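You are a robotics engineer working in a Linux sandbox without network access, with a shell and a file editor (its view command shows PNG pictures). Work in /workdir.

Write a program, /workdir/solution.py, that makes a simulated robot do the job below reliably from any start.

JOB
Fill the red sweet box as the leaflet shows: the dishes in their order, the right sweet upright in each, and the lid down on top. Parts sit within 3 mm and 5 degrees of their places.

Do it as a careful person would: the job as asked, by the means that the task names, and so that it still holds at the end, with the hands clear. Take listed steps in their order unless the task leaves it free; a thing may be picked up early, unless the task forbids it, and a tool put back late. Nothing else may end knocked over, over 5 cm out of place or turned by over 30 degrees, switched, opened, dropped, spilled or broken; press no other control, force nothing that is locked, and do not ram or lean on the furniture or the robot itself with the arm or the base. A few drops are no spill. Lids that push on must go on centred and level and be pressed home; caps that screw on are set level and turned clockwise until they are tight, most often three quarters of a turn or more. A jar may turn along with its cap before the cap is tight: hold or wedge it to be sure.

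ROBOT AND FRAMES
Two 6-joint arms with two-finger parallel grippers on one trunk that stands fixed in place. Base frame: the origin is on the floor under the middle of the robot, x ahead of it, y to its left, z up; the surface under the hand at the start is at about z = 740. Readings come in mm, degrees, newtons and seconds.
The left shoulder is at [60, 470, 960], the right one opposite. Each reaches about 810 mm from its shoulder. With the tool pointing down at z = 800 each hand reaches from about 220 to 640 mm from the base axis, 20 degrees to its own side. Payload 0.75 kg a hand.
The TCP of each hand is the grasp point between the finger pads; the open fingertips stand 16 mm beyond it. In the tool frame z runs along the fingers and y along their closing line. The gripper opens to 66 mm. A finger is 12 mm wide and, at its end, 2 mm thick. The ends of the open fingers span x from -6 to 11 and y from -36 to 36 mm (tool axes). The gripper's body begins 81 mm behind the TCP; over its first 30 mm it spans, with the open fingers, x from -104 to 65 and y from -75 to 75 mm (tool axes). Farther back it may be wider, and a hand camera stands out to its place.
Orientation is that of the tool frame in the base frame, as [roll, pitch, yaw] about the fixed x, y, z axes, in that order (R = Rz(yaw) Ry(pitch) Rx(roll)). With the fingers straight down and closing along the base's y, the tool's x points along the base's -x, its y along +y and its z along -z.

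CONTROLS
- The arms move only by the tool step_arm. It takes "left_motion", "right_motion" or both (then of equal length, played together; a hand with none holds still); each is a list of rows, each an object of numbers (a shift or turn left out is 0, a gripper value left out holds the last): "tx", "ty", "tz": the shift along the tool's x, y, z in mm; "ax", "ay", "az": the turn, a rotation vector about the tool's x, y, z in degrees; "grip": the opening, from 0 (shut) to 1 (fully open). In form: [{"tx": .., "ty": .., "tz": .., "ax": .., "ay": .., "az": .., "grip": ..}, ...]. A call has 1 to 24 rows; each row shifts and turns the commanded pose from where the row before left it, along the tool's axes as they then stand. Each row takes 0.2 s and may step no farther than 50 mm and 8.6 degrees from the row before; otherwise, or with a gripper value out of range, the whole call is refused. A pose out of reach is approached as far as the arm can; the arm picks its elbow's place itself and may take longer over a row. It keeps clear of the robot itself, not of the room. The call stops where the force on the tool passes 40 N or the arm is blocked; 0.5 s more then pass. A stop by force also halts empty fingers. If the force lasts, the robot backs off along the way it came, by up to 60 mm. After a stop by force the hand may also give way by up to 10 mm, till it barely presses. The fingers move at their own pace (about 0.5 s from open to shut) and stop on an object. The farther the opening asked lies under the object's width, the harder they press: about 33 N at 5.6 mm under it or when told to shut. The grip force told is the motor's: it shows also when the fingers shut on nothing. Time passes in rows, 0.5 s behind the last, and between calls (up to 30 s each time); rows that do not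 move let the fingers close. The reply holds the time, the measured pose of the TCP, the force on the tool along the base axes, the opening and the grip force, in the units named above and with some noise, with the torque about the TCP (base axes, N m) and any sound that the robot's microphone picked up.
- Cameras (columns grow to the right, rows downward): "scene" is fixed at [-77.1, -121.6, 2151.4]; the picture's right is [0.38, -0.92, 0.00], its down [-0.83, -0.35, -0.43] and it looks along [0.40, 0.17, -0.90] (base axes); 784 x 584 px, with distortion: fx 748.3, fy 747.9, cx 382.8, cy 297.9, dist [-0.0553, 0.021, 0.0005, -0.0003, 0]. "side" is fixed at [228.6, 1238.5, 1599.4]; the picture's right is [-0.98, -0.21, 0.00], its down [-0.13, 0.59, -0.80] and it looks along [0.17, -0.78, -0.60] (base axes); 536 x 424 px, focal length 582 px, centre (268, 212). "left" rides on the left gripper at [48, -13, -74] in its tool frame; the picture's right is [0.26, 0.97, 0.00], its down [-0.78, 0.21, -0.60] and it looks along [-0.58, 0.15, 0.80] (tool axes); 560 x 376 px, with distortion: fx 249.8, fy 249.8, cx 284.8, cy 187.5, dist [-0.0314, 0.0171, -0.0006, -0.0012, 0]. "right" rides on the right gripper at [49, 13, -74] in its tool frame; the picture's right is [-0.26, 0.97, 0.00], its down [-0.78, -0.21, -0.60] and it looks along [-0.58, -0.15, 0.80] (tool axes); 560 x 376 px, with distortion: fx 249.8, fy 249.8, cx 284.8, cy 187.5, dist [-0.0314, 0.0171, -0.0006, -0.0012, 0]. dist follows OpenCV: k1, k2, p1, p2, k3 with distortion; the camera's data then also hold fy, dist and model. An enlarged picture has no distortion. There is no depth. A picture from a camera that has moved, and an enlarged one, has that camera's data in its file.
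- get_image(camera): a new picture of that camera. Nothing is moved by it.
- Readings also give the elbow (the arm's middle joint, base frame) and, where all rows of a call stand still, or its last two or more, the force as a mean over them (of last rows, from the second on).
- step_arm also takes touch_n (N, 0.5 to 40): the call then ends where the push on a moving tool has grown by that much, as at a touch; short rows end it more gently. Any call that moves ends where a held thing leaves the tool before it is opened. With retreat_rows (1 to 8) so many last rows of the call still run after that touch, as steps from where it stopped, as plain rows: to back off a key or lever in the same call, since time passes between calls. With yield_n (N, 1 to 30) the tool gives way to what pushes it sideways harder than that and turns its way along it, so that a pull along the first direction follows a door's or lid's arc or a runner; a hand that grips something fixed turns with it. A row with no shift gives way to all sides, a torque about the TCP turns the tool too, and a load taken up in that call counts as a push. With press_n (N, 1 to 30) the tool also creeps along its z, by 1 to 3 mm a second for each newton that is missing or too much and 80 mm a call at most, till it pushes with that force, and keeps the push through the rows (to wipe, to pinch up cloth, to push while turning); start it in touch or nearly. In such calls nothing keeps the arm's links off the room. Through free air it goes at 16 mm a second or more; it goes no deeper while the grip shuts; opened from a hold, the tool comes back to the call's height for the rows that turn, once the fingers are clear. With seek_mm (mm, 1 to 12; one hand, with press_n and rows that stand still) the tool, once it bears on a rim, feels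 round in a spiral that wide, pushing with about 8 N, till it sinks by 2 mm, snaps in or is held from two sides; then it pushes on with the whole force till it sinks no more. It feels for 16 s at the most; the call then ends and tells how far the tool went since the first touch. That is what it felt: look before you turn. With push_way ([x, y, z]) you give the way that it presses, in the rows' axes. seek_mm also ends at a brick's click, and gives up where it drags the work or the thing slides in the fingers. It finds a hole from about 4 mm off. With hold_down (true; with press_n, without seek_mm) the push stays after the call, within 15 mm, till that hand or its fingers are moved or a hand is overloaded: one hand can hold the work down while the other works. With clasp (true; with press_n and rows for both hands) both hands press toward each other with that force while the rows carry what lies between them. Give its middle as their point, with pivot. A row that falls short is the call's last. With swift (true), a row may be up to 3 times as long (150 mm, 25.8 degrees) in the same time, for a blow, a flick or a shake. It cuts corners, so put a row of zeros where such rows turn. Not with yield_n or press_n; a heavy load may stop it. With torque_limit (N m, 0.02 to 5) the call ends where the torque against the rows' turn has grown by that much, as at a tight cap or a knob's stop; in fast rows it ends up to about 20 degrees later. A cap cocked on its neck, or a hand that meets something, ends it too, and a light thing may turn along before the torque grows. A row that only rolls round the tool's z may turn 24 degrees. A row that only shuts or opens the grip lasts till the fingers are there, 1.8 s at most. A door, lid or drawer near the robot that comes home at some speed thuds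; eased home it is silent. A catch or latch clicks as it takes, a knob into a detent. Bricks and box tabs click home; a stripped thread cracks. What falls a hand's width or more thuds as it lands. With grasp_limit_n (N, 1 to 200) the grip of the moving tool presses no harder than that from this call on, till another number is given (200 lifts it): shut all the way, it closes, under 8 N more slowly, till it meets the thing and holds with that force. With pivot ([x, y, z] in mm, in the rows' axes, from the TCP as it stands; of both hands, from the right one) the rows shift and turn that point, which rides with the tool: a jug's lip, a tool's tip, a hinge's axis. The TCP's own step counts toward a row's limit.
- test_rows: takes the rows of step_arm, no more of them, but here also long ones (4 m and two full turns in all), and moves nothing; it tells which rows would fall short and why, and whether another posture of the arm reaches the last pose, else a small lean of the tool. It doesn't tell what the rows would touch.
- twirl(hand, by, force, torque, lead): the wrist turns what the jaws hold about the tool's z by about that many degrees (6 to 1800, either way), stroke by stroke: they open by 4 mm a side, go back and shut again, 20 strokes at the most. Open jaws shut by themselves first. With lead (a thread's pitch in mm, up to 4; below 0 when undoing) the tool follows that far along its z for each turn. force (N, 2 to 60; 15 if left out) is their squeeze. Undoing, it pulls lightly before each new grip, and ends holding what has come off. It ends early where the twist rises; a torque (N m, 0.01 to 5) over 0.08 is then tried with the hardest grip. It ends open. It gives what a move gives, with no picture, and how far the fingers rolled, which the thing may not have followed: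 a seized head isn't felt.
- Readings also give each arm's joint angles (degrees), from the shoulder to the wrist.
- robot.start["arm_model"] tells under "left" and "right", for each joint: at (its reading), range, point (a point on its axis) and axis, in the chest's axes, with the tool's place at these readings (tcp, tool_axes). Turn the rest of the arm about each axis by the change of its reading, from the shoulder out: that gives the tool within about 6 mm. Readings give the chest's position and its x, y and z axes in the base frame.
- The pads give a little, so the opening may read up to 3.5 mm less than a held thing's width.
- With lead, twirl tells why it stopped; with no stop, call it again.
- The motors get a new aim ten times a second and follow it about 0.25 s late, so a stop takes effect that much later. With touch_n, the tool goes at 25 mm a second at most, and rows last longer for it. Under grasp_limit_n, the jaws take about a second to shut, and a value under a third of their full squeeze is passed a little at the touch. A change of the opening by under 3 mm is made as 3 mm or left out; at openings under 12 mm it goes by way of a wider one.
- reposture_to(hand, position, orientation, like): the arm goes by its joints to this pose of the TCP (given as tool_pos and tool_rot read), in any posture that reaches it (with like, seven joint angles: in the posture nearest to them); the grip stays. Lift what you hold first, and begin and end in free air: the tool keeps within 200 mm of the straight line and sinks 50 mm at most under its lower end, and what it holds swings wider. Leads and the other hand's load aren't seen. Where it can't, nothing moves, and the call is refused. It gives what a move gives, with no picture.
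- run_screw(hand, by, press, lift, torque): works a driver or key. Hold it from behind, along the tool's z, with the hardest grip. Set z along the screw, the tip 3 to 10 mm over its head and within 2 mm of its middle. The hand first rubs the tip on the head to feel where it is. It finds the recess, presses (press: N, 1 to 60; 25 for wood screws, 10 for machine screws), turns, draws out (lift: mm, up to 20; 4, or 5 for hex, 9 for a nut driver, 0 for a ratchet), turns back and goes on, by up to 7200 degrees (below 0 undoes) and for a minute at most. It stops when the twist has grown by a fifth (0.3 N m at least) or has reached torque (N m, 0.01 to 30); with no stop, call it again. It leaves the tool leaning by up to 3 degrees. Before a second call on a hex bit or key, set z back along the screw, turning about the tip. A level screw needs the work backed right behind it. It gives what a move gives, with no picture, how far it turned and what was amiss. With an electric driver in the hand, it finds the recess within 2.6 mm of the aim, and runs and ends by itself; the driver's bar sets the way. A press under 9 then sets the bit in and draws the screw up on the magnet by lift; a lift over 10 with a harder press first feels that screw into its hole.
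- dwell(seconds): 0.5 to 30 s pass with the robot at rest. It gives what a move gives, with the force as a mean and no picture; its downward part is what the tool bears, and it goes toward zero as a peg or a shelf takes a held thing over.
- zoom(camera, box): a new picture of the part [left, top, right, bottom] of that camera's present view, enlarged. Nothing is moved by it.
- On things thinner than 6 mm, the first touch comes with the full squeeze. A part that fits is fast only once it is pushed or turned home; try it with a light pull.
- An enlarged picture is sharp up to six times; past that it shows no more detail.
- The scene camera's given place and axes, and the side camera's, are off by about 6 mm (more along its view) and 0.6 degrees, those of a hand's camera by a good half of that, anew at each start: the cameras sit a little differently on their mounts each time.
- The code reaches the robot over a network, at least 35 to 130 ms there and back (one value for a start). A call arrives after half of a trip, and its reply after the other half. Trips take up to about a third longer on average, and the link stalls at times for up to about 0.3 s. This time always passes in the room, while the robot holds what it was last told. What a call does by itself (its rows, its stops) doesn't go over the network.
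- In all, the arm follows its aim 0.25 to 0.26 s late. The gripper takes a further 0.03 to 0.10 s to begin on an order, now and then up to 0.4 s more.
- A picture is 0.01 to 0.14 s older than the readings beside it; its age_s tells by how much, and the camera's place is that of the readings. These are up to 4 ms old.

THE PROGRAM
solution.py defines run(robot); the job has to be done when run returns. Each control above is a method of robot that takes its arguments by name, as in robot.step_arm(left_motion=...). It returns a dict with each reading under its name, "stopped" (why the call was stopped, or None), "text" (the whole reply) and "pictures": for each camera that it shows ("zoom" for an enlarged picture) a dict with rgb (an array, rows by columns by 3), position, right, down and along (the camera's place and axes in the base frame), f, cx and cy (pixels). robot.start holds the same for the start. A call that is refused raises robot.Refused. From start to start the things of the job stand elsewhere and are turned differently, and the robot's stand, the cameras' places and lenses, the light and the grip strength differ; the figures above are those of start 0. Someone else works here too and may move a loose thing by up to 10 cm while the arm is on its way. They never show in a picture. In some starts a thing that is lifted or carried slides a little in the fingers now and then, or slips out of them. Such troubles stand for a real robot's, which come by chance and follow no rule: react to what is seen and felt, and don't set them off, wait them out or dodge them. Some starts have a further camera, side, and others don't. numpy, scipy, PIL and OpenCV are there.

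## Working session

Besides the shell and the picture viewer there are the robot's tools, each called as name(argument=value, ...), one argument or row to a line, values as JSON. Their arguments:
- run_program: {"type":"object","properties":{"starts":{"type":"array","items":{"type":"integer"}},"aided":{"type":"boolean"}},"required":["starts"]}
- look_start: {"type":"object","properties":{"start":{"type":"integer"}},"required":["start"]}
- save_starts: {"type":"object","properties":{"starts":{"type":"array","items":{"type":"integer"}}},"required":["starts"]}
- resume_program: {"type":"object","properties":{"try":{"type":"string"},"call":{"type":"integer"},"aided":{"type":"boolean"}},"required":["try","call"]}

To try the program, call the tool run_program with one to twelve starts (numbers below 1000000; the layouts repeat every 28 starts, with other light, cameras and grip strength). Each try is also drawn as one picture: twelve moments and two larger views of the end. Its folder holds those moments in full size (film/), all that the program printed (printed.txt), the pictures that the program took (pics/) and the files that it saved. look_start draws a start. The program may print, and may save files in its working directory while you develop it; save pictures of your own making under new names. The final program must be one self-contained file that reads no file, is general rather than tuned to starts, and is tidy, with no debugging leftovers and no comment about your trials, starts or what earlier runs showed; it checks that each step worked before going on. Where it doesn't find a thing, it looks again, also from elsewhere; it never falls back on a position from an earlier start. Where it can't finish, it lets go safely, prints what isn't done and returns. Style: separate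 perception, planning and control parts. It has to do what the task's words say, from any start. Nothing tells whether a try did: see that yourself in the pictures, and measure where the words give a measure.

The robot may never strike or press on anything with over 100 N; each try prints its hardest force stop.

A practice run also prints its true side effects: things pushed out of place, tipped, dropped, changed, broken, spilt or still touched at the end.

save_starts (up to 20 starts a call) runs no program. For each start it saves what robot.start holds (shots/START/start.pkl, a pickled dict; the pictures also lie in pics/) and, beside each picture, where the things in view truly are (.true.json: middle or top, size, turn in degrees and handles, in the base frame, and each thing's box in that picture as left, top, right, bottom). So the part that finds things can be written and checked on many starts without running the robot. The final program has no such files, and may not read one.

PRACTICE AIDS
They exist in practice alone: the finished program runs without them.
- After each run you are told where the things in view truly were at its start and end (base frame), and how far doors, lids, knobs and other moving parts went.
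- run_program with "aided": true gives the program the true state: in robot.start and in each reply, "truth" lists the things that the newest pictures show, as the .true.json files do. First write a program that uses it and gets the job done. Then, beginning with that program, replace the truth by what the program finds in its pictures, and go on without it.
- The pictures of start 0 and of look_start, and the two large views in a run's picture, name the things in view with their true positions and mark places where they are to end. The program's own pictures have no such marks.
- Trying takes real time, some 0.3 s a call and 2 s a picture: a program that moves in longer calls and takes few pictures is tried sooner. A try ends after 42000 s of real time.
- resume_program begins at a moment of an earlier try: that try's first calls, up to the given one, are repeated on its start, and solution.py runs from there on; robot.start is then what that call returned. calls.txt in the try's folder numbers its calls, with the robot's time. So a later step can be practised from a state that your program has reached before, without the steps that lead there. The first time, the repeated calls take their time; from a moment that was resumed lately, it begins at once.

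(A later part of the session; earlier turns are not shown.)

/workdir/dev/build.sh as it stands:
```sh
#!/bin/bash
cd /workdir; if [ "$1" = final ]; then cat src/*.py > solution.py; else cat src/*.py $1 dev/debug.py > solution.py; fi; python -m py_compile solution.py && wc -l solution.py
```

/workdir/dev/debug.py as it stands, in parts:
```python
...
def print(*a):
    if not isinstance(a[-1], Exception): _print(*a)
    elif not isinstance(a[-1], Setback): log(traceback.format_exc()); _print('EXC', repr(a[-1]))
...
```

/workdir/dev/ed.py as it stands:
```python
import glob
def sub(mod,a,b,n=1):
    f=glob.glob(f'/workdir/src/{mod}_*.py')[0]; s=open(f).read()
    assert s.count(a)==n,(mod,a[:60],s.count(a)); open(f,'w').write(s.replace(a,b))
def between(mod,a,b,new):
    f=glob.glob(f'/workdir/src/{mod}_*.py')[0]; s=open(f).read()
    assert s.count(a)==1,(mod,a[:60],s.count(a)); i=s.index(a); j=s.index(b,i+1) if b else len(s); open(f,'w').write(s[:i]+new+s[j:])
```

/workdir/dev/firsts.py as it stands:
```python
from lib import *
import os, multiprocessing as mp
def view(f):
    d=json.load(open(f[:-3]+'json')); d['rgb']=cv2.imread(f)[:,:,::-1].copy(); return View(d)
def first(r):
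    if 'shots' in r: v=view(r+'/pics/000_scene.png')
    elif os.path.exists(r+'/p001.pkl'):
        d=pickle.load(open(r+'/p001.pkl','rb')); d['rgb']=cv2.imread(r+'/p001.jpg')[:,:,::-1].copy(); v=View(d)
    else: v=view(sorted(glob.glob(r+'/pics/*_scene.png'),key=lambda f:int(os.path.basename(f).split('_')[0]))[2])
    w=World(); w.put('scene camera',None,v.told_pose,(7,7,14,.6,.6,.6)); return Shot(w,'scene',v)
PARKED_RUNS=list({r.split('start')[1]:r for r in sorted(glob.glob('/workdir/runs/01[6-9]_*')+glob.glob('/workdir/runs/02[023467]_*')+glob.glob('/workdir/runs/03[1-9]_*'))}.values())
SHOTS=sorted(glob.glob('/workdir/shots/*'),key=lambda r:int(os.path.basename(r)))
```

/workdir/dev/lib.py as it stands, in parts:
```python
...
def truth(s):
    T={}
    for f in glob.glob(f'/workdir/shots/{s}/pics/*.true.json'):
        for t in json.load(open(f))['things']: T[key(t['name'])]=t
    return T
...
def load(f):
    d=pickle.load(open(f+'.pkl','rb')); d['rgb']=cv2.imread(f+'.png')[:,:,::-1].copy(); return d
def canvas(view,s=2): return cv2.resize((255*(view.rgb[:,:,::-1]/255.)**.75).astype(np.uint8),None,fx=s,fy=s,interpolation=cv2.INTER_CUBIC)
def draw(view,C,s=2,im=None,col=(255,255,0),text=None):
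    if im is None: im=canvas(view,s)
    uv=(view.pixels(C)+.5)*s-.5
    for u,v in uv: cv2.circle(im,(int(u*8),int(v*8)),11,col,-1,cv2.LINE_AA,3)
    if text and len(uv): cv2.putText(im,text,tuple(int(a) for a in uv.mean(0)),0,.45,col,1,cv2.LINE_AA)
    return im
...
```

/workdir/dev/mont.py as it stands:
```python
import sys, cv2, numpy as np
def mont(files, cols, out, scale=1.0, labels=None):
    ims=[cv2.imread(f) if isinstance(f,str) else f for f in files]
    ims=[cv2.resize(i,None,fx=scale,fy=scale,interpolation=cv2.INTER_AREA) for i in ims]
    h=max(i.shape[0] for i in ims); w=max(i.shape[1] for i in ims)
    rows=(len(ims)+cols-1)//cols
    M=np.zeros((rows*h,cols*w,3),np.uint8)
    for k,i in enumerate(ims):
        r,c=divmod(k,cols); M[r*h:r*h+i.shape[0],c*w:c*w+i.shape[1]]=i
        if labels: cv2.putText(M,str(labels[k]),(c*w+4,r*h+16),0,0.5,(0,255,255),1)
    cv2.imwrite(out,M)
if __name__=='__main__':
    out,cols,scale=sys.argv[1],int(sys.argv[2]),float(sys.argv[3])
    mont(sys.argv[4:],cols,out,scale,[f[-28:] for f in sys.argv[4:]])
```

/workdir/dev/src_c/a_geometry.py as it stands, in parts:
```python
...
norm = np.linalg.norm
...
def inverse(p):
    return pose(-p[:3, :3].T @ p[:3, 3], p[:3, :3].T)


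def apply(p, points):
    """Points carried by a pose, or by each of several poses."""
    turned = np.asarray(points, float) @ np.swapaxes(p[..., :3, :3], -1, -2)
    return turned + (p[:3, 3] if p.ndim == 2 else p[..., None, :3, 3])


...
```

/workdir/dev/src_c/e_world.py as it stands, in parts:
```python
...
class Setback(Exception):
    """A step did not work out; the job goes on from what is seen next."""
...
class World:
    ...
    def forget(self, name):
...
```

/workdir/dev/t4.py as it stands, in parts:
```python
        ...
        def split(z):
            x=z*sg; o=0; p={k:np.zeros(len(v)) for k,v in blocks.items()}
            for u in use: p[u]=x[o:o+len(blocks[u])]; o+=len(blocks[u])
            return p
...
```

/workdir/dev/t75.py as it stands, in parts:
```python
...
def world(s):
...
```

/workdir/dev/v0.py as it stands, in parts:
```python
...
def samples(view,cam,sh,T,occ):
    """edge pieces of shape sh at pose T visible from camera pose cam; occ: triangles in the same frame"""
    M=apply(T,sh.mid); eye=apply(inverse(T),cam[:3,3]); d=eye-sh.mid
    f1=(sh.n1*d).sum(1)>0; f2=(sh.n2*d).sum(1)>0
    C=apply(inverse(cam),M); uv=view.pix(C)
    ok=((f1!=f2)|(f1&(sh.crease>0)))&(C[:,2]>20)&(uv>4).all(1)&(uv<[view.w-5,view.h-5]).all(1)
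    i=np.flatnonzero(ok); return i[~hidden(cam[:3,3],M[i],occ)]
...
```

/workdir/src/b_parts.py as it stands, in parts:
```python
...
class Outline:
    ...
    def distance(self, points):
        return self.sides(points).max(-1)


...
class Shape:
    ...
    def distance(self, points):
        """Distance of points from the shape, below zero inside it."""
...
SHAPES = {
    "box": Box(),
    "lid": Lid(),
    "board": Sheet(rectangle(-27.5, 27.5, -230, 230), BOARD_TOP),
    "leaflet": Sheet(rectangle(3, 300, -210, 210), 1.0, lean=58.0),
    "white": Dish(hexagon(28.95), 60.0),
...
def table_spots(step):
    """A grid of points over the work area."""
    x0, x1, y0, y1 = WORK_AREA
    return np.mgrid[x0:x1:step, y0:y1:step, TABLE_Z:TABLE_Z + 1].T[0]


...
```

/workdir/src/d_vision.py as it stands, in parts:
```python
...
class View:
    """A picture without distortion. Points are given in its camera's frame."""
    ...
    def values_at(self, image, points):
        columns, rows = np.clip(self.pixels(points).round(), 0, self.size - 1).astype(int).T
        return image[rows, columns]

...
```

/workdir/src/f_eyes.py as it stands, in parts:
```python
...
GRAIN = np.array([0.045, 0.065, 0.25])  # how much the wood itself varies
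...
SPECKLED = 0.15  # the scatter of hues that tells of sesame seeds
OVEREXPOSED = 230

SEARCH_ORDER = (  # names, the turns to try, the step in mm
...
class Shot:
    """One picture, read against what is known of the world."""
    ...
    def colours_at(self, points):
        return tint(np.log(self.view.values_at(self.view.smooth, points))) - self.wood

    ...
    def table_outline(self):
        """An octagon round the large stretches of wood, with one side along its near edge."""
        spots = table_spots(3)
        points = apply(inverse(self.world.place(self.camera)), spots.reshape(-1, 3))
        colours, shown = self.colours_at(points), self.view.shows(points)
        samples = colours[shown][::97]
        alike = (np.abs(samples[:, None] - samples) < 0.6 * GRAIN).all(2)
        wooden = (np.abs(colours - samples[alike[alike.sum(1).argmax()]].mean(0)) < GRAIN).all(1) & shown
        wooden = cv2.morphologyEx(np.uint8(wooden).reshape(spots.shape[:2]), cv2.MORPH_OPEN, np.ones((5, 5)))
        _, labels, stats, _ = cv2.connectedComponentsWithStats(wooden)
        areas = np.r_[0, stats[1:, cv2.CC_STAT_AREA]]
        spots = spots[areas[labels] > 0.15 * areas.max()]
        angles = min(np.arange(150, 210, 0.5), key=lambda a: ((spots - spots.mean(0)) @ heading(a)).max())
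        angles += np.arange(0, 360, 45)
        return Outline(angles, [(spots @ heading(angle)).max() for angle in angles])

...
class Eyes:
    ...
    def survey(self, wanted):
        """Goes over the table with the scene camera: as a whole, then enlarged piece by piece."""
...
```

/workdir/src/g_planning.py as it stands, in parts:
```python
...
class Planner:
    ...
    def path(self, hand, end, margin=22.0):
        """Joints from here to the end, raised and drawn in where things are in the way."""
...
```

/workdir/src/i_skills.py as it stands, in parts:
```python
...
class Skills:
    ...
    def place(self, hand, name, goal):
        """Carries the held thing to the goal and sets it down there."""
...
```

View /workdir/dev/m1.png

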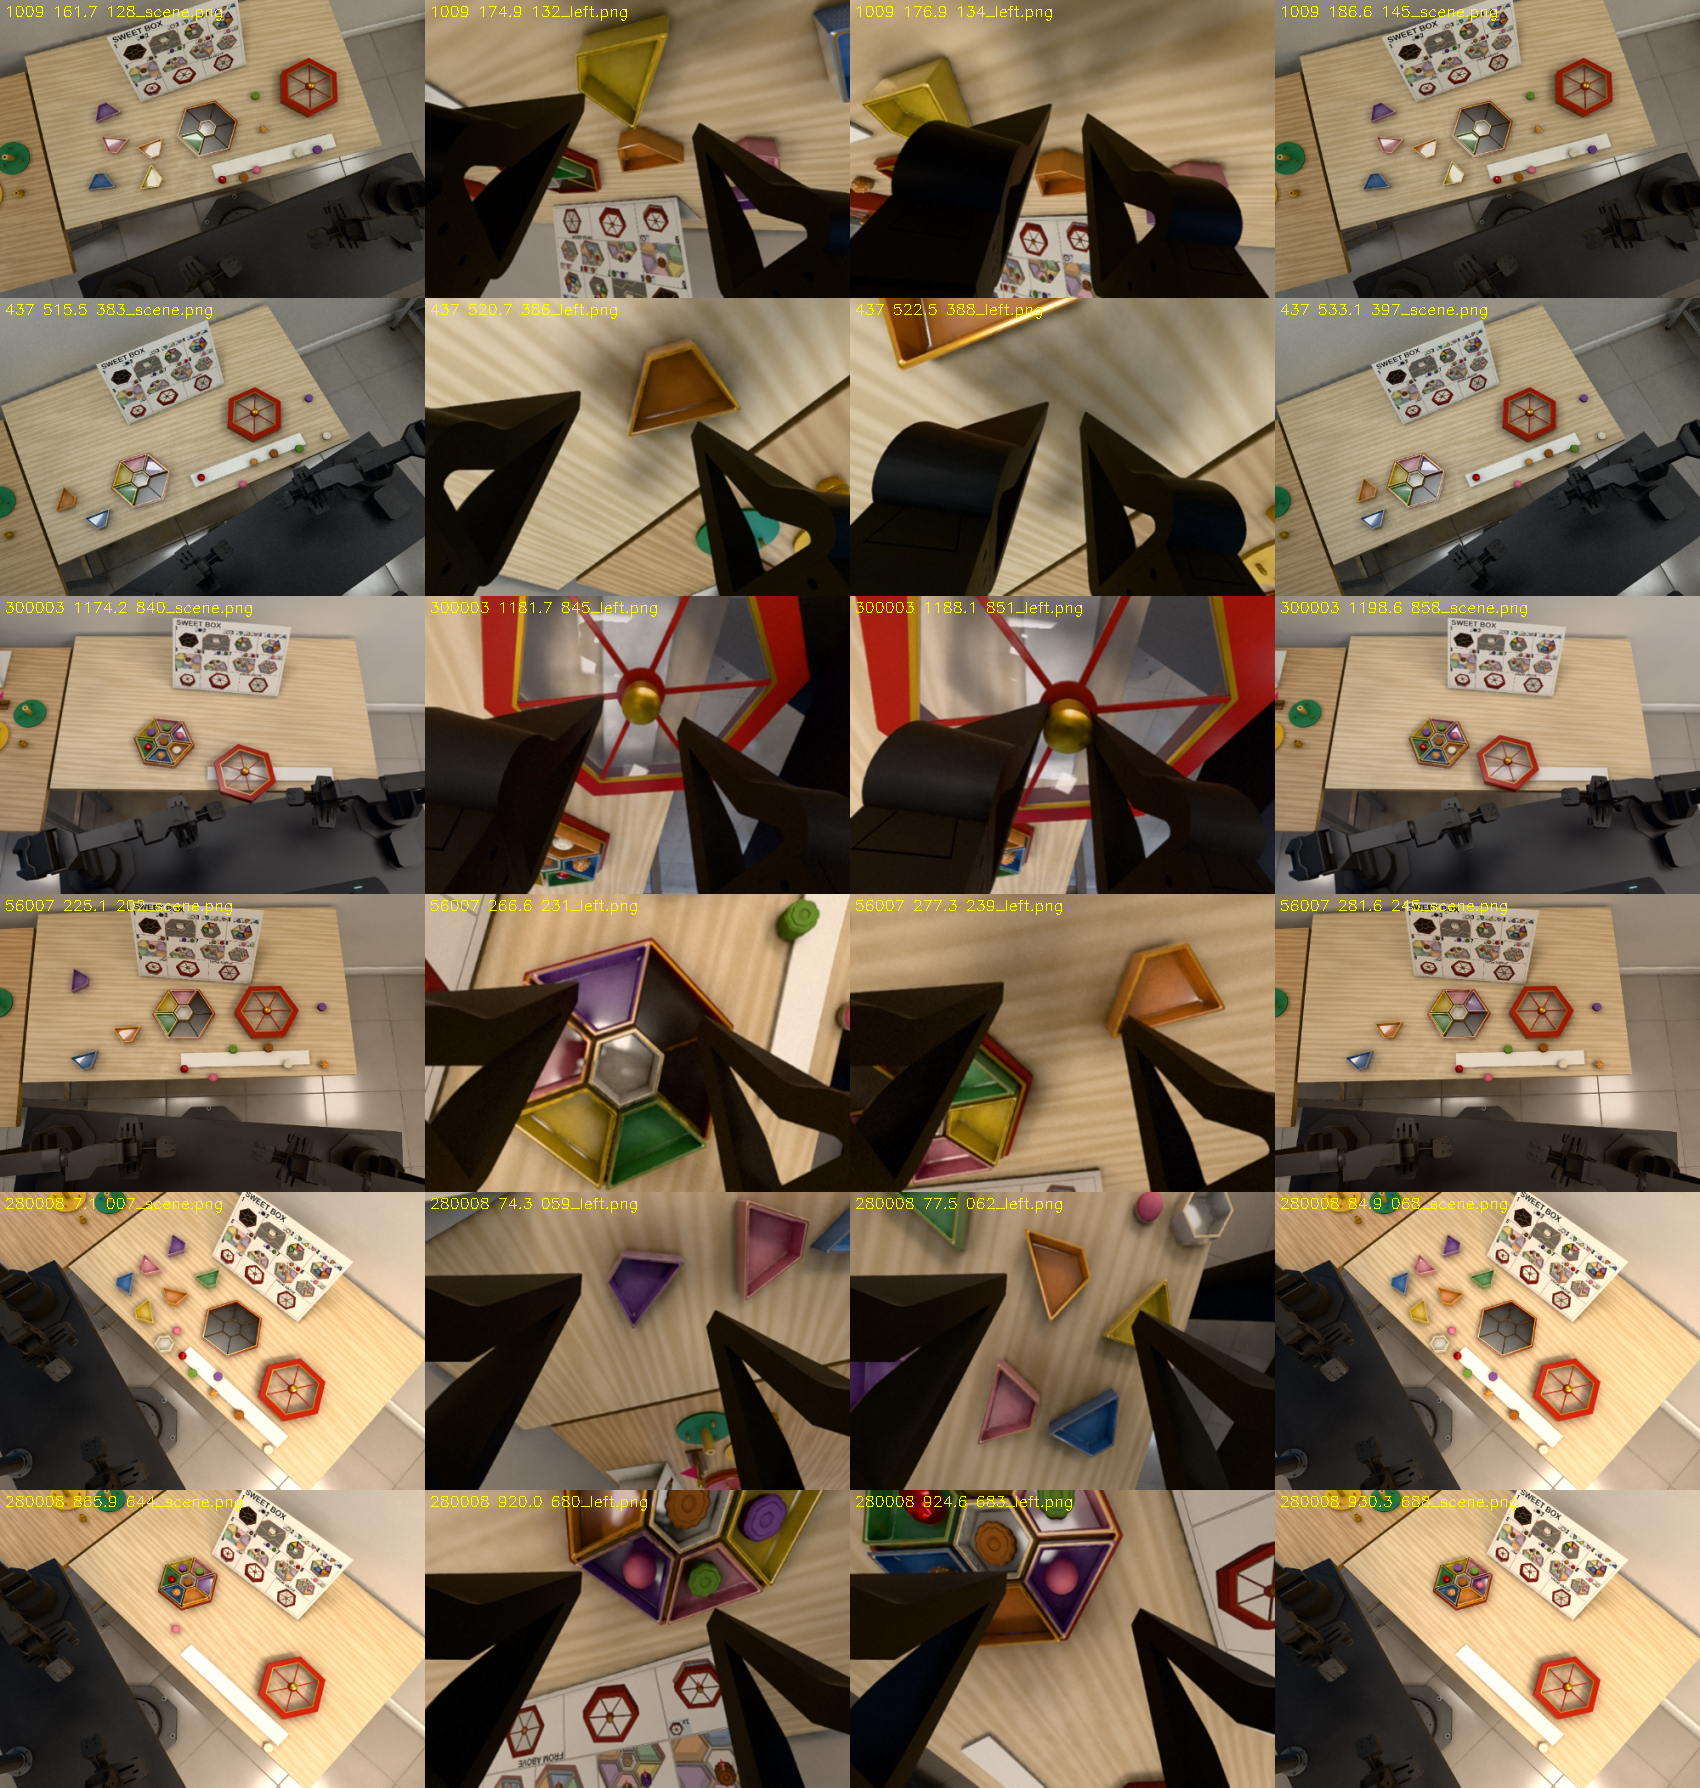

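```bash
cd /workdir/dev; cat > t77.py <<'E'
from firsts import *
import re
lay=lambda r:int(re.findall(r'\d+',r)[-1])%28
TR={lay(r):truth(os.path.basename(r)) for r in SHOTS}
def one(r):
    s=first(r); t=s.table_outline(); g=table_spots(6).reshape(-1,3); ins=t.distance(g)<0
    im=canvas(s.view,1); draw(s.view,apply(inverse(s.view.told_pose),g[np.abs(t.distance(g))<3]),1,im,(255,0,0))
    return os.path.basename(r),lay(r),ins.mean(),max(t.distance(np.array(x['centre'])) for x in TR[lay(r)].values()),im
with mp.Pool(2) as p: R=p.map(one,PARKED_RUNS+SHOTS)
med={k:np.median([r[2] for r in R if r[1]==k]) for k in range(28)}
B=[r for r in R if r[3]>5 or abs(r[2]-med[r[1]])>.03]
for r in B: print(r[0],round(r[2]-med[r[1]],2),round(r[3]))
mont([r[4] for r in B[:12]],4,'m1.png',.5,[r[0] for r in B])
E
OMP_NUM_THREADS=1 python t77.py
```

```text
017_start17 -0.0 9
020_start38 -0.01 6
027_start280008 -0.04 9
2 0.05 5
5 -0.03 43
6 -0.06 136
15 -0.02 44
17 -0.07 122
30 -0.03 29
38 -0.1 6
39 -0.02 80
43 -0.06 77
45 -0.16 305
105 -0.03 64
108 -0.02 81
117 -0.05 71
118 0.07 11
```

View /workdir/dev/m1.png

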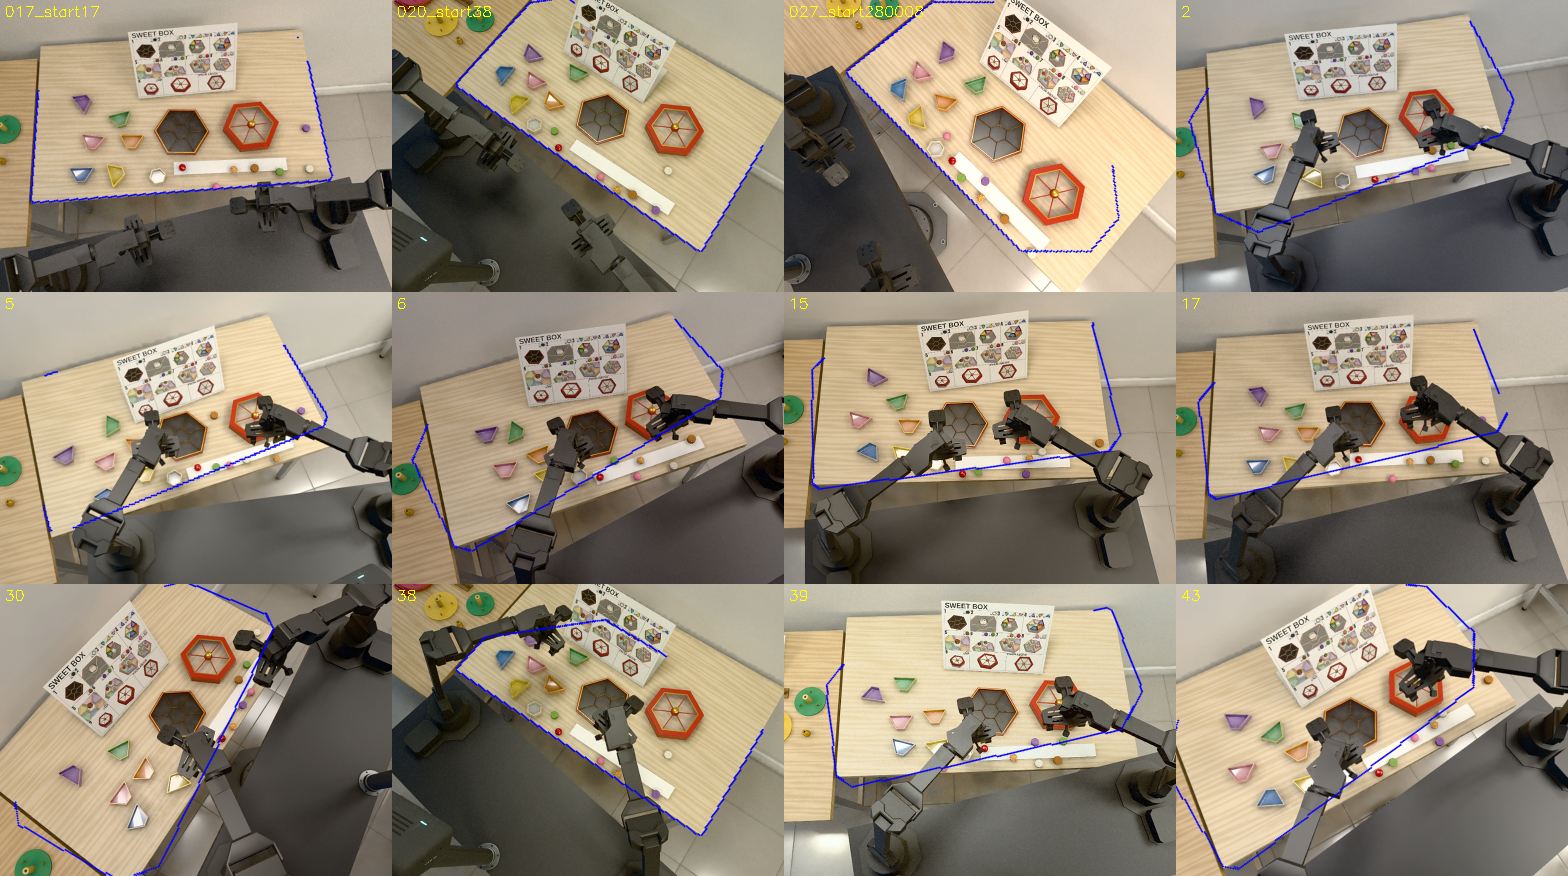

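```bash
cd /workdir/dev; python - <<'E'
from firsts import *
s=first('/workdir/runs/027_start280008'); 
for y in (500,200,-350,-400,-440):
    p=apply(inverse(s.view.told_pose),np.array([(x,y,740.) for x in range(520,700,3)])); print(y,np.median(s.view.values_at(s.view.rgb,p),0),np.median(s.colours_at(p),0))
E
cat > e95.py <<'E'
from ed import *
sub('f','''        wooden = (np.abs(colours - samples[alike[alike.sum(1).argmax()]].mean(0)) < GRAIN).all(1) & shown
''','''        slack = GRAIN * np.where(self.view.values_at(self.view.rgb, points)[:, :1] > CLIPPED, 1.8, 1)
        wooden = (np.abs(colours - samples[alike[alike.sum(1).argmax()]].mean(0)) < slack).all(1) & shown
''')
sub('f','''OVEREXPOSED = 230
''','''OVEREXPOSED, CLIPPED = 230, 247
''')
E
python e95.py; sed -i 's/R=p.map(one,PARKED_RUNS+SHOTS)/R=p.map(one,PARKED_RUNS+[s for s in SHOTS if s.endswith(("109","111","119","45","102"))])/; s/>.03\]/>.015 or "280008" in r[0] or "109" in r[0]]/' t77.py; OMP_NUM_THREADS=1 python t77.py
```

```text
500 [206.5 173.5 130. ] [ 0.02  0.01 -0.04]
200 [241.5 201.  151. ] [ 0.02 -0.01  0.09]
-350 [255.  213.5 157. ] [ 0.01 -0.03  0.14]
-400 [255.  224.  167.5] [-0.03 -0.02  0.17]
-440 [255.  229.  172.5] [-0.05 -0.01  0.19]
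016_start1 0.02 -37
017_start17 -0.01 9
017_start13 0.02 -34
019_start7 0.02 -27
022_start30 -0.02 -16
020_start38 -0.01 6
022_start41 -0.02 -9
022_start46 -0.02 -32
026_start1009 -0.02 -1
027_start280008 -0.01 -31
45 -0.16 304
109 0.01 -15
```

View /workdir/dev/m1.png

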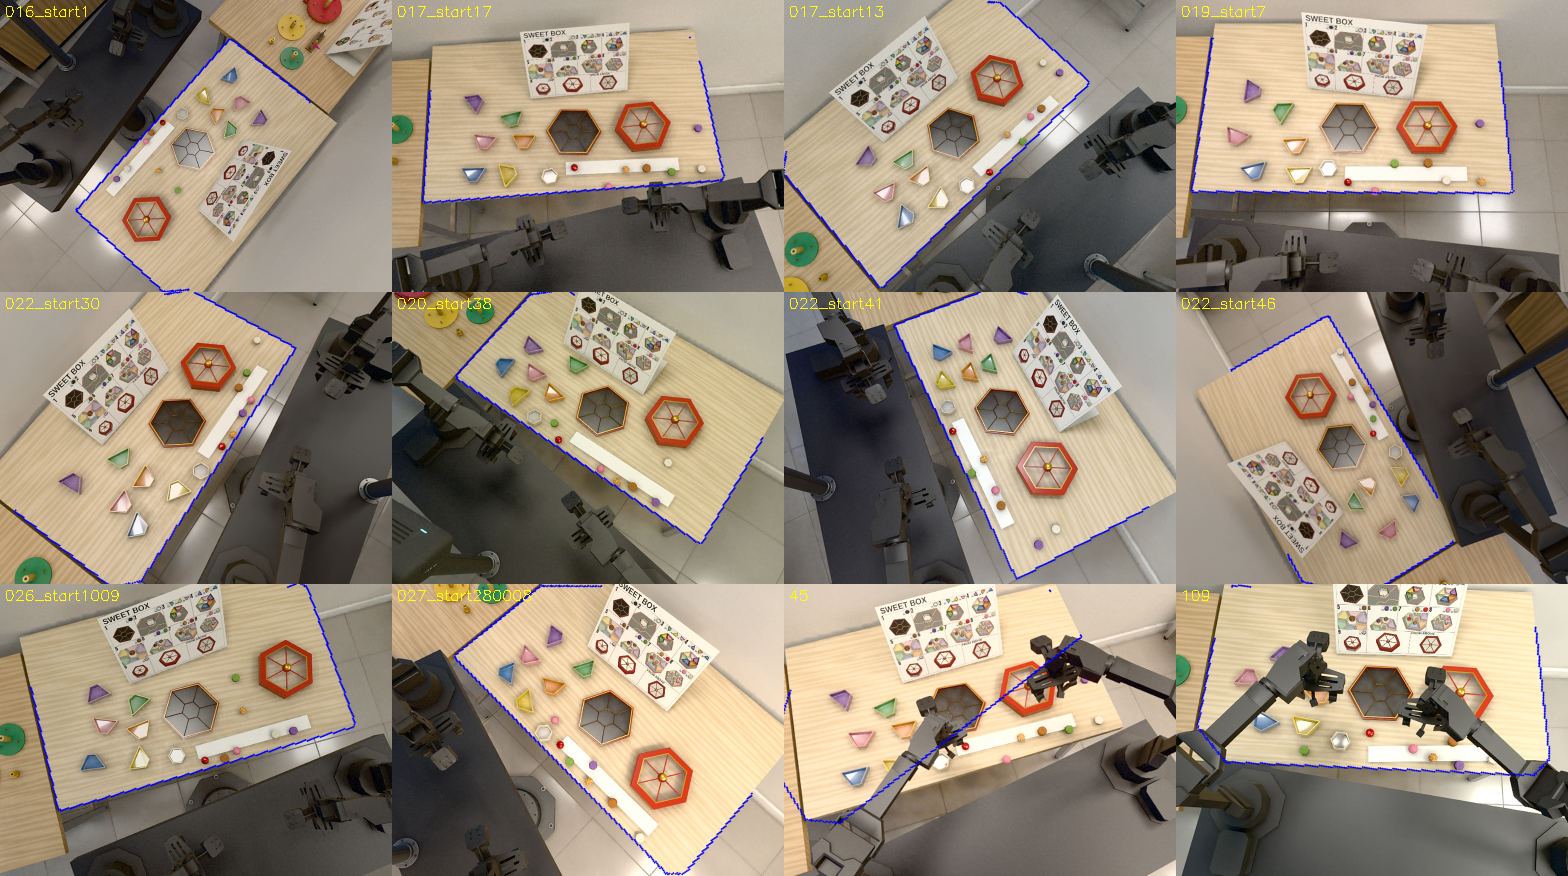

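```bash
cd /workdir/dev; cat > t78.py <<'E'
from firsts import *
import re
lay=lambda r:int(re.findall(r'\d+',r)[-1])%28
TR={lay(r):truth(os.path.basename(r)) for r in SHOTS}
def views(r):
    if os.path.exists(r+'/p001.pkl'):
        for n in range(1,17):
            d=pickle.load(open(r+f'/p{n:03d}.pkl','rb')); d['rgb']=cv2.imread(r+f'/p{n:03d}.jpg')[:,:,::-1].copy(); yield View(d)
    else:
        P=sorted(glob.glob(r+'/pics/*_scene.png')+glob.glob(r+'/pics/*zoom*.png'),key=lambda f:int(os.path.basename(f).split('_')[0]))
        for f in P[2:18]: yield view(f)
def one(r):
    w=first(r).world; V=views(r); e=Eyes.__new__(Eyes); e.world=w; e.shoot=lambda *a:Shot(w,'scene',next(V)); e.survey(list(SHAPES))
    T=TR[lay(r)]; D={k:w.place(k)[:2,3]-T[k]['centre'][:2] for k in w.things if k in T}; m=np.median(list(D.values()),0)
    bad=[(k,round(norm(d-m))) for k,d in D.items() if norm(d-m)>13]; miss=[k for k in SHAPES if k not in w.things]
    return (os.path.basename(r),miss,bad) if miss or bad else None
runs=sys.argv[1:] or PARKED_RUNS
with mp.Pool(2) as p:
    for x in p.imap(one,runs):
        if x: print(*x,flush=True)
print(len(runs),'done')
E
time OMP_NUM_THREADS=1 timeout 570 python t78.py
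```

```text
53 done
real	5m23.288s
user	10m27.812s
sys	0m3.955s
```

```bash
cd /workdir; cat > dev/lose.py <<'E'


# ---- development: pretend to lose the box once for each of these
_LOSE = {"purple", "taro", "lid"}
_check_hold = Skills.check_hold
def _losing(self, hand, name, *landmarks):
    _check_hold(self, hand, name, *landmarks)
    if landmarks and name in _LOSE:
        _LOSE.discard(name); self.world.forget("box"); raise Setback("PRETEND box lost with " + name)
Skills.check_hold = _losing
E
dev/build.sh dev/lose.py
```

```text
2684 solution.py
```

run_program(
  starts=[840015,109,111,117],
  aided=true,
)

```text
start 840015: the program ran to its end; ended at 1664 s after 1219 calls; force stops 0; side effects: none; picture: runs/030_start840015/film.png
truly, at the start (base frame, mm): lacquer sweet box middle [492.0, 3.0, 748.0], turned -96.0 degrees; white centre dish middle [345.0, 121.0, 753.0], turned 11.0 degrees; pink fan dish middle [560.0, 417.0, 753.0], turned -114.0 degrees; yellow fan dish middle [392.0, 247.0, 753.0], turned -108.0 degrees; green fan dish middle [618.0, 248.0, 753.0], turned -81.0 degrees; blue fan dish middle [429.0, 374.0, 753.0], turned 59.0 degrees; orange fan dish middle [507.0, 212.0, 753.0], turned -99.0 degrees; purple fan dish middle [743.0, 341.0, 753.0], turned -127.0 degrees; small mooncake middle [337.0, -548.0, 749.0], turned -172.0 degrees; green tea cake middle [287.0, -42.0, 753.0], turned 147.0 degrees; taro cake middle [251.0, -229.0, 749.0], turned -100.0 degrees; red foil sweet middle [286.0, 20.0, 750.0], turned 33.0 degrees; sesame ball middle [311.0, -252.0, 759.0], turned 140.0 degrees; almond cake middle [331.0, -307.0, 753.0], turned -82.0 degrees; peach bun middle [315.0, -162.0, 760.0],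 turned 132.0 degrees; sweet box lid middle [473.0, -288.0, 770.0], turned -96.0 degrees
truly, at the end (base frame, mm): lacquer sweet box middle [457.0, 155.0, 748.0], turned -97.0 degrees; white centre dish middle [457.0, 154.0, 758.0], turned 83.0 degrees; pink fan dish middle [519.0, 147.0, 758.0], turned -97.0 degrees; yellow fan dish middle [494.0, 205.0, 758.0], turned -37.0 degrees; green fan dish middle [433.0, 213.0, 758.0], turned 24.0 degrees; blue fan dish middle [396.0, 163.0, 758.0], turned 83.0 degrees; orange fan dish middle [420.0, 104.0, 758.0], turned 143.0 degrees; purple fan dish middle [482.0, 98.0, 758.0], turned -156.0 degrees; small mooncake middle [457.0, 155.0, 758.0], turned -44.0 degrees; green tea cake middle [519.0, 147.0, 758.0], turned -159.0 degrees; taro cake middle [493.0, 206.0, 758.0], turned -62.0 degrees; red foil sweet middle [432.0, 213.0, 759.0], turned 109.0 degrees; sesame ball middle [395.0, 163.0, 762.0], turned 169.0 degrees; almond cake middle [420.0, 104.0, 757.0], turned 3.0 degrees; peach bun middle [483.0, 97.0, 763.0], turned 155.0 degrees; sweet box lid middle [458.0, 156.0, 779.0], turned 23.0 degrees
The box is filled and shut.

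start 109: the program ran to its end; ended at 1543 s after 1184 calls; force stops 0; side effects: none; picture: runs/030_start109/film.png
truly, at the start (base frame, mm): lacquer sweet box middle [513.0, 145.0, 748.0], turned -83.0 degrees; white centre dish middle [314.0, 250.0, 753.0], turned 91.0 degrees; pink fan dish middle [488.0, 611.0, 753.0], turned 95.0 degrees; yellow fan dish middle [342.0, 378.0, 753.0], turned -91.0 degrees; green fan dish middle [487.0, 483.0, 753.0], turned 99.0 degrees; blue fan dish middle [333.0, 522.0, 753.0], turned -111.0 degrees; orange fan dish middle [459.0, 352.0, 753.0], turned -72.0 degrees; purple fan dish middle [594.0, 507.0, 753.0], turned 86.0 degrees; small mooncake middle [377.0, -123.0, 753.0], turned 54.0 degrees; green tea cake middle [263.0, 363.0, 749.0], turned 27.0 degrees; taro cake middle [299.0, -151.0, 752.0], turned 10.0 degrees; red foil sweet middle [360.0, 157.0, 750.0], turned -170.0 degrees; sesame ball middle [309.0, -62.0, 759.0], turned -23.0 degrees; almond cake middle [338.0, -259.0, 754.0], turned -116.0 degrees; peach bun middle [328.0, 7.0, 760.0], turned -156.0 degrees; sweet box lid middle [544.0, -124.0, 770.0], turned -85.0 degrees
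truly, at the end (base frame, mm): lacquer sweet box middle [485.0, 184.0, 748.0], turned -83.0 degrees; white centre dish middle [484.0, 184.0, 758.0], turned 37.0 degrees; pink fan dish middle [546.0, 191.0, 758.0], turned -84.0 degrees; yellow fan dish middle [509.0, 240.0, 758.0], turned -23.0 degrees; green fan dish middle [447.0, 233.0, 758.0], turned 37.0 degrees; blue fan dish middle [422.0, 178.0, 758.0], turned 97.0 degrees; orange fan dish middle [460.0, 127.0, 758.0], turned 157.0 degrees; purple fan dish middle [522.0, 134.0, 758.0], turned -143.0 degrees; small mooncake middle [484.0, 183.0, 758.0], turned 89.0 degrees; green tea cake middle [548.0, 191.0, 758.0], turned 58.0 degrees; taro cake middle [509.0, 241.0, 758.0], turned 9.0 degrees; red foil sweet middle [448.0, 233.0, 759.0], turned -178.0 degrees; sesame ball middle [422.0, 178.0, 762.0], turned 7.0 degrees; almond cake middle [460.0, 126.0, 757.0], turned -79.0 degrees; peach bun middle [521.0, 133.0, 763.0], turned -133.0 degrees; sweet box lid middle [485.0, 184.0, 779.0], turned -23.0 degrees
The box is filled and shut.

start 111: the program ran to its end; ended at 1711 s after 1332 calls; force stops 0; side effects: none; picture: runs/030_start111/film.png
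truly, at the start (base frame, mm): lacquer sweet box middle [504.0, 75.0, 748.0], turned -89.0 degrees; white centre dish middle [288.0, 176.0, 753.0], turned 3.0 degrees; pink fan dish middle [446.0, 430.0, 753.0], turned 99.0 degrees; yellow fan dish middle [326.0, 279.0, 753.0], turned -150.0 degrees; green fan dish middle [559.0, 277.0, 753.0], turned -84.0 degrees; blue fan dish middle [303.0, 431.0, 753.0], turned -70.0 degrees; orange fan dish middle [450.0, 284.0, 753.0], turned -91.0 degrees; purple fan dish middle [689.0, 441.0, 753.0], turned 39.0 degrees; small mooncake middle [386.0, -303.0, 755.0], turned -171.0 degrees; green tea cake middle [373.0, -122.0, 754.0], turned -69.0 degrees; taro cake middle [466.0, -444.0, 749.0], turned 53.0 degrees; red foil sweet middle [301.0, 59.0, 756.0], turned -100.0 degrees; sesame ball middle [377.0, -229.0, 759.0], turned 119.0 degrees; almond cake middle [396.0, -402.0, 748.0], turned -31.0 degrees; peach bun middle [362.0, 1.0, 757.0], turned -133.0 degrees; sweet box lid middle [542.0, -197.0, 770.0], turned -86.0 degrees
truly, at the end (base frame, mm): lacquer sweet box middle [479.0, 184.0, 748.0], turned -89.0 degrees; white centre dish middle [479.0, 185.0, 758.0], turned 91.0 degrees; pink fan dish middle [541.0, 186.0, 758.0], turned -90.0 degrees; yellow fan dish middle [510.0, 239.0, 758.0], turned -29.0 degrees; green fan dish middle [448.0, 239.0, 758.0], turned 31.0 degrees; blue fan dish middle [416.0, 184.0, 758.0], turned 90.0 degrees; orange fan dish middle [448.0, 130.0, 758.0], turned 151.0 degrees; purple fan dish middle [511.0, 131.0, 758.0], turned -150.0 degrees; small mooncake middle [478.0, 185.0, 758.0], turned -133.0 degrees; green tea cake middle [542.0, 185.0, 758.0], turned 9.0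 degrees; taro cake middle [509.0, 239.0, 758.0], turned 97.0 degrees; red foil sweet middle [448.0, 240.0, 759.0], turned -77.0 degrees; sesame ball middle [417.0, 183.0, 762.0], turned 155.0 degrees; almond cake middle [447.0, 130.0, 757.0], turned 37.0 degrees; peach bun middle [510.0, 131.0, 763.0], turned -134.0 degrees; sweet box lid middle [478.0, 185.0, 779.0], turned -29.0 degrees
The box is filled and shut.

start 117: the program ran to its end; ended at 1373 s after 1079 calls; force stops 0; side effects: none; picture: runs/030_start117/film.png
truly, at the start (base frame, mm): lacquer sweet box middle [502.0, 217.0, 748.0], turned -79.0 degrees; white centre dish middle [319.0, 270.0, 753.0], turned -72.0 degrees; pink fan dish middle [418.0, 531.0, 753.0], turned -70.0 degrees; yellow fan dish middle [348.0, 385.0, 753.0], turned -88.0 degrees; green fan dish middle [582.0, 498.0, 753.0], turned -4.0 degrees; blue fan dish middle [281.0, 538.0, 753.0], turned 58.0 degrees; orange fan dish middle [477.0, 408.0, 753.0], turned -97.0 degrees; purple fan dish middle [466.0, 695.0, 753.0], turned -64.0 degrees; small mooncake middle [576.0, 67.0, 749.0], turned 44.0 degrees; green tea cake middle [344.0, 95.0, 755.0], turned -162.0 degrees; taro cake middle [549.0, -311.0, 749.0], turned 23.0 degrees; red foil sweet middle [352.0, 170.0, 756.0], turned 16.0 degrees; sesame ball middle [349.0, -156.0, 753.0], turned -71.0 degrees; almond cake middle [358.0, -31.0, 754.0], turned 168.0 degrees; peach bun middle [344.0, 40.0, 760.0], turned -174.0 degrees; sweet box lid middle [538.0, -100.0, 770.0], turned -78.0 degrees
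truly, at the end (base frame, mm): lacquer sweet box middle [502.0, 217.0, 748.0], turned -79.0 degrees; white centre dish middle [501.0, 217.0, 758.0], turned -79.0 degrees; pink fan dish middle [563.0, 228.0, 758.0], turned -79.0 degrees; yellow fan dish middle [523.0, 275.0, 758.0], turned -19.0 degrees; green fan dish middle [462.0, 264.0, 758.0], turned 41.0 degrees; blue fan dish middle [441.0, 205.0, 758.0], turned 101.0 degrees; orange fan dish middle [482.0, 158.0, 758.0], turned 161.0 degrees; purple fan dish middle [543.0, 170.0, 758.0], turned -139.0 degrees; small mooncake middle [502.0, 217.0, 758.0], turned 17.0 degrees; green tea cake middle [562.0, 228.0, 758.0], turned -158.0 degrees; taro cake middle [523.0, 276.0, 758.0], turned 71.0 degrees; red foil sweet middle [462.0, 262.0, 759.0], turned 44.0 degrees; sesame ball middle [442.0, 205.0, 762.0], turned -16.0 degrees; almond cake middle [483.0, 158.0, 757.0], turned -159.0 degrees; peach bun middle [542.0, 170.0, 763.0], turned -148.0 degrees; sweet box lid middle [503.0, 216.0, 779.0], turned -19.0 degrees
The box is filled and shut.
```

```bash
cd /workdir; dev/build.sh final; cp solution.py dev/final_d.py
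for r in runs/030_*; do echo == $r; grep -E "SETBACK|!!|AUDIT|Traceback" $r/log.txt | cut -c1-150; grep SURVEY $r/log.txt | grep -v "missing \[\]" | cut -c1-110;  awk '/PICK lid .* to box/{on=1;n=0;h=$5" "$7} on&&/ p[0-9]+ [lr] /{last=$0} on&&/held lid/{n++; if(n==2){print h,last; on=0}}' $r/log.txt | cut -c1-60; grep -o "leaflet[0-9]*" $r/log.txt | sed 's/leaflet//' | sort -n | awk '{a[NR]=$1} END{print "leaflet scores",NR,a[1],a[int(NR/2)],a[NR]}'; done
cd dev; python - <<'E'
import glob
from mont import mont
F=[]
for r in sorted(glob.glob('/workdir/runs/030_*')): f=sorted(glob.glob(r+'/film/*.png')); F+=[f[0],f[-1]]
mont(F,4,'m1.png',.55,[f.split('/')[-3][9:]+' '+f.split('/')[-1] for f in F])
E
awk 'length>120' ../solution.py | wc -l; python -m pyflakes ../solution.py 2>&1 | head
```

```text
2597 solution.py
== runs/030_start109
 253.3 c191 SETBACK PRETEND box lost with purple
 619.2 c468 SETBACK PRETEND box lost with taro
1209.9 c924 AUDIT True
1268.5 c964 SETBACK PRETEND box lost with lid
1496.9 c1148 AUDIT True
 258.6 c209 SURVEY p104 missing ['white', 'green', 'yellow', 'pink']
 623.6 c486 SURVEY p244 missing ['white', 'green', 'yellow', 'pink', 'purple', 'orange', 'blue', 'mooncake']
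1273.5 c982 SURVEY p483 missing ['white', 'green', 'yellow', 'pink', 'purple', 'orange', 'blue', 'mooncake', '
left 15 1279.2 c984     p484 l box73 lid80
left 0 1517.9 c1161     p598 l box64 lid87 yellow63 pink53 g
leaflet scores 49 74 84 97
== runs/030_start111
  81.1 c60 SETBACK box is not where it was
 328.1 c264 SETBACK PRETEND box lost with purple
 745.4 c581 SETBACK PRETEND box lost with taro
1379.7 c1066 AUDIT True
1435.3 c1107 SETBACK PRETEND box lost with lid
1665.6 c1292 AUDIT True
 333.4 c282 SURVEY p142 missing ['white', 'green', 'yellow', 'pink']
 749.8 c599 SURVEY p295 missing ['white', 'green', 'yellow', 'pink', 'purple', 'orange', 'blue', 'mooncake']
1440.1 c1125 SURVEY p551 missing ['white', 'green', 'yellow', 'pink', 'purple', 'orange', 'blue', 'mooncake', 
left 0 1444.0 c1127     p552 l lid83
left 0 1684.8 c1306     p665 l box57 lid78 orange48 green42 
leaflet scores 51 67 83 96
== runs/030_start117
 219.6 c177 SETBACK PRETEND box lost with purple
 560.5 c441 SETBACK PRETEND box lost with taro
1071.4 c829 AUDIT True
1122.4 c865 SETBACK PRETEND box lost with lid
1333.7 c1048 AUDIT True
 224.4 c195 SURVEY p101 missing ['white', 'green', 'yellow', 'pink']
 564.4 c459 SURVEY p241 missing ['white', 'green', 'yellow', 'pink', 'purple', 'orange', 'blue', 'mooncake']
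1126.8 c883 SURVEY p465 missing ['white', 'green', 'yellow', 'pink', 'purple', 'orange', 'blue', 'mooncake', '
left 15 1131.1 c885     p466 l box44 lid81
left 0 1352.2 c1060     p579 l box49 lid85 green19 blue39 ye
leaflet scores 60 52 75 96
== runs/030_start840015
 345.6 c221 SETBACK PRETEND box lost with purple
 736.0 c510 SETBACK PRETEND box lost with taro
1327.5 c945 AUDIT True
1348.5 c957 SETBACK PRETEND box lost with lid
1599.6 c1164 AUDIT True
 350.7 c239 SURVEY p108 missing ['white', 'green', 'yellow', 'pink']
 740.7 c528 SURVEY p249 missing ['white', 'green', 'yellow', 'pink', 'purple', 'orange', 'blue', 'mooncake']
1354.8 c975 SURVEY p472 missing ['white', 'green', 'yellow', 'pink', 'purple', 'orange', 'blue', 'mooncake', '
1375.5 c1008 SURVEY p495 missing ['green', 'blue']
1375.5 c1024 SURVEY p511 missing ['blue']
right 52 1359.2 c977     p473 r lid71
right 52 1620.9 c1176     p608 r box41 lid71 orange35 pink29
leaflet scores 43 69 84 95
0
python3.13: No module named pyflakes
```

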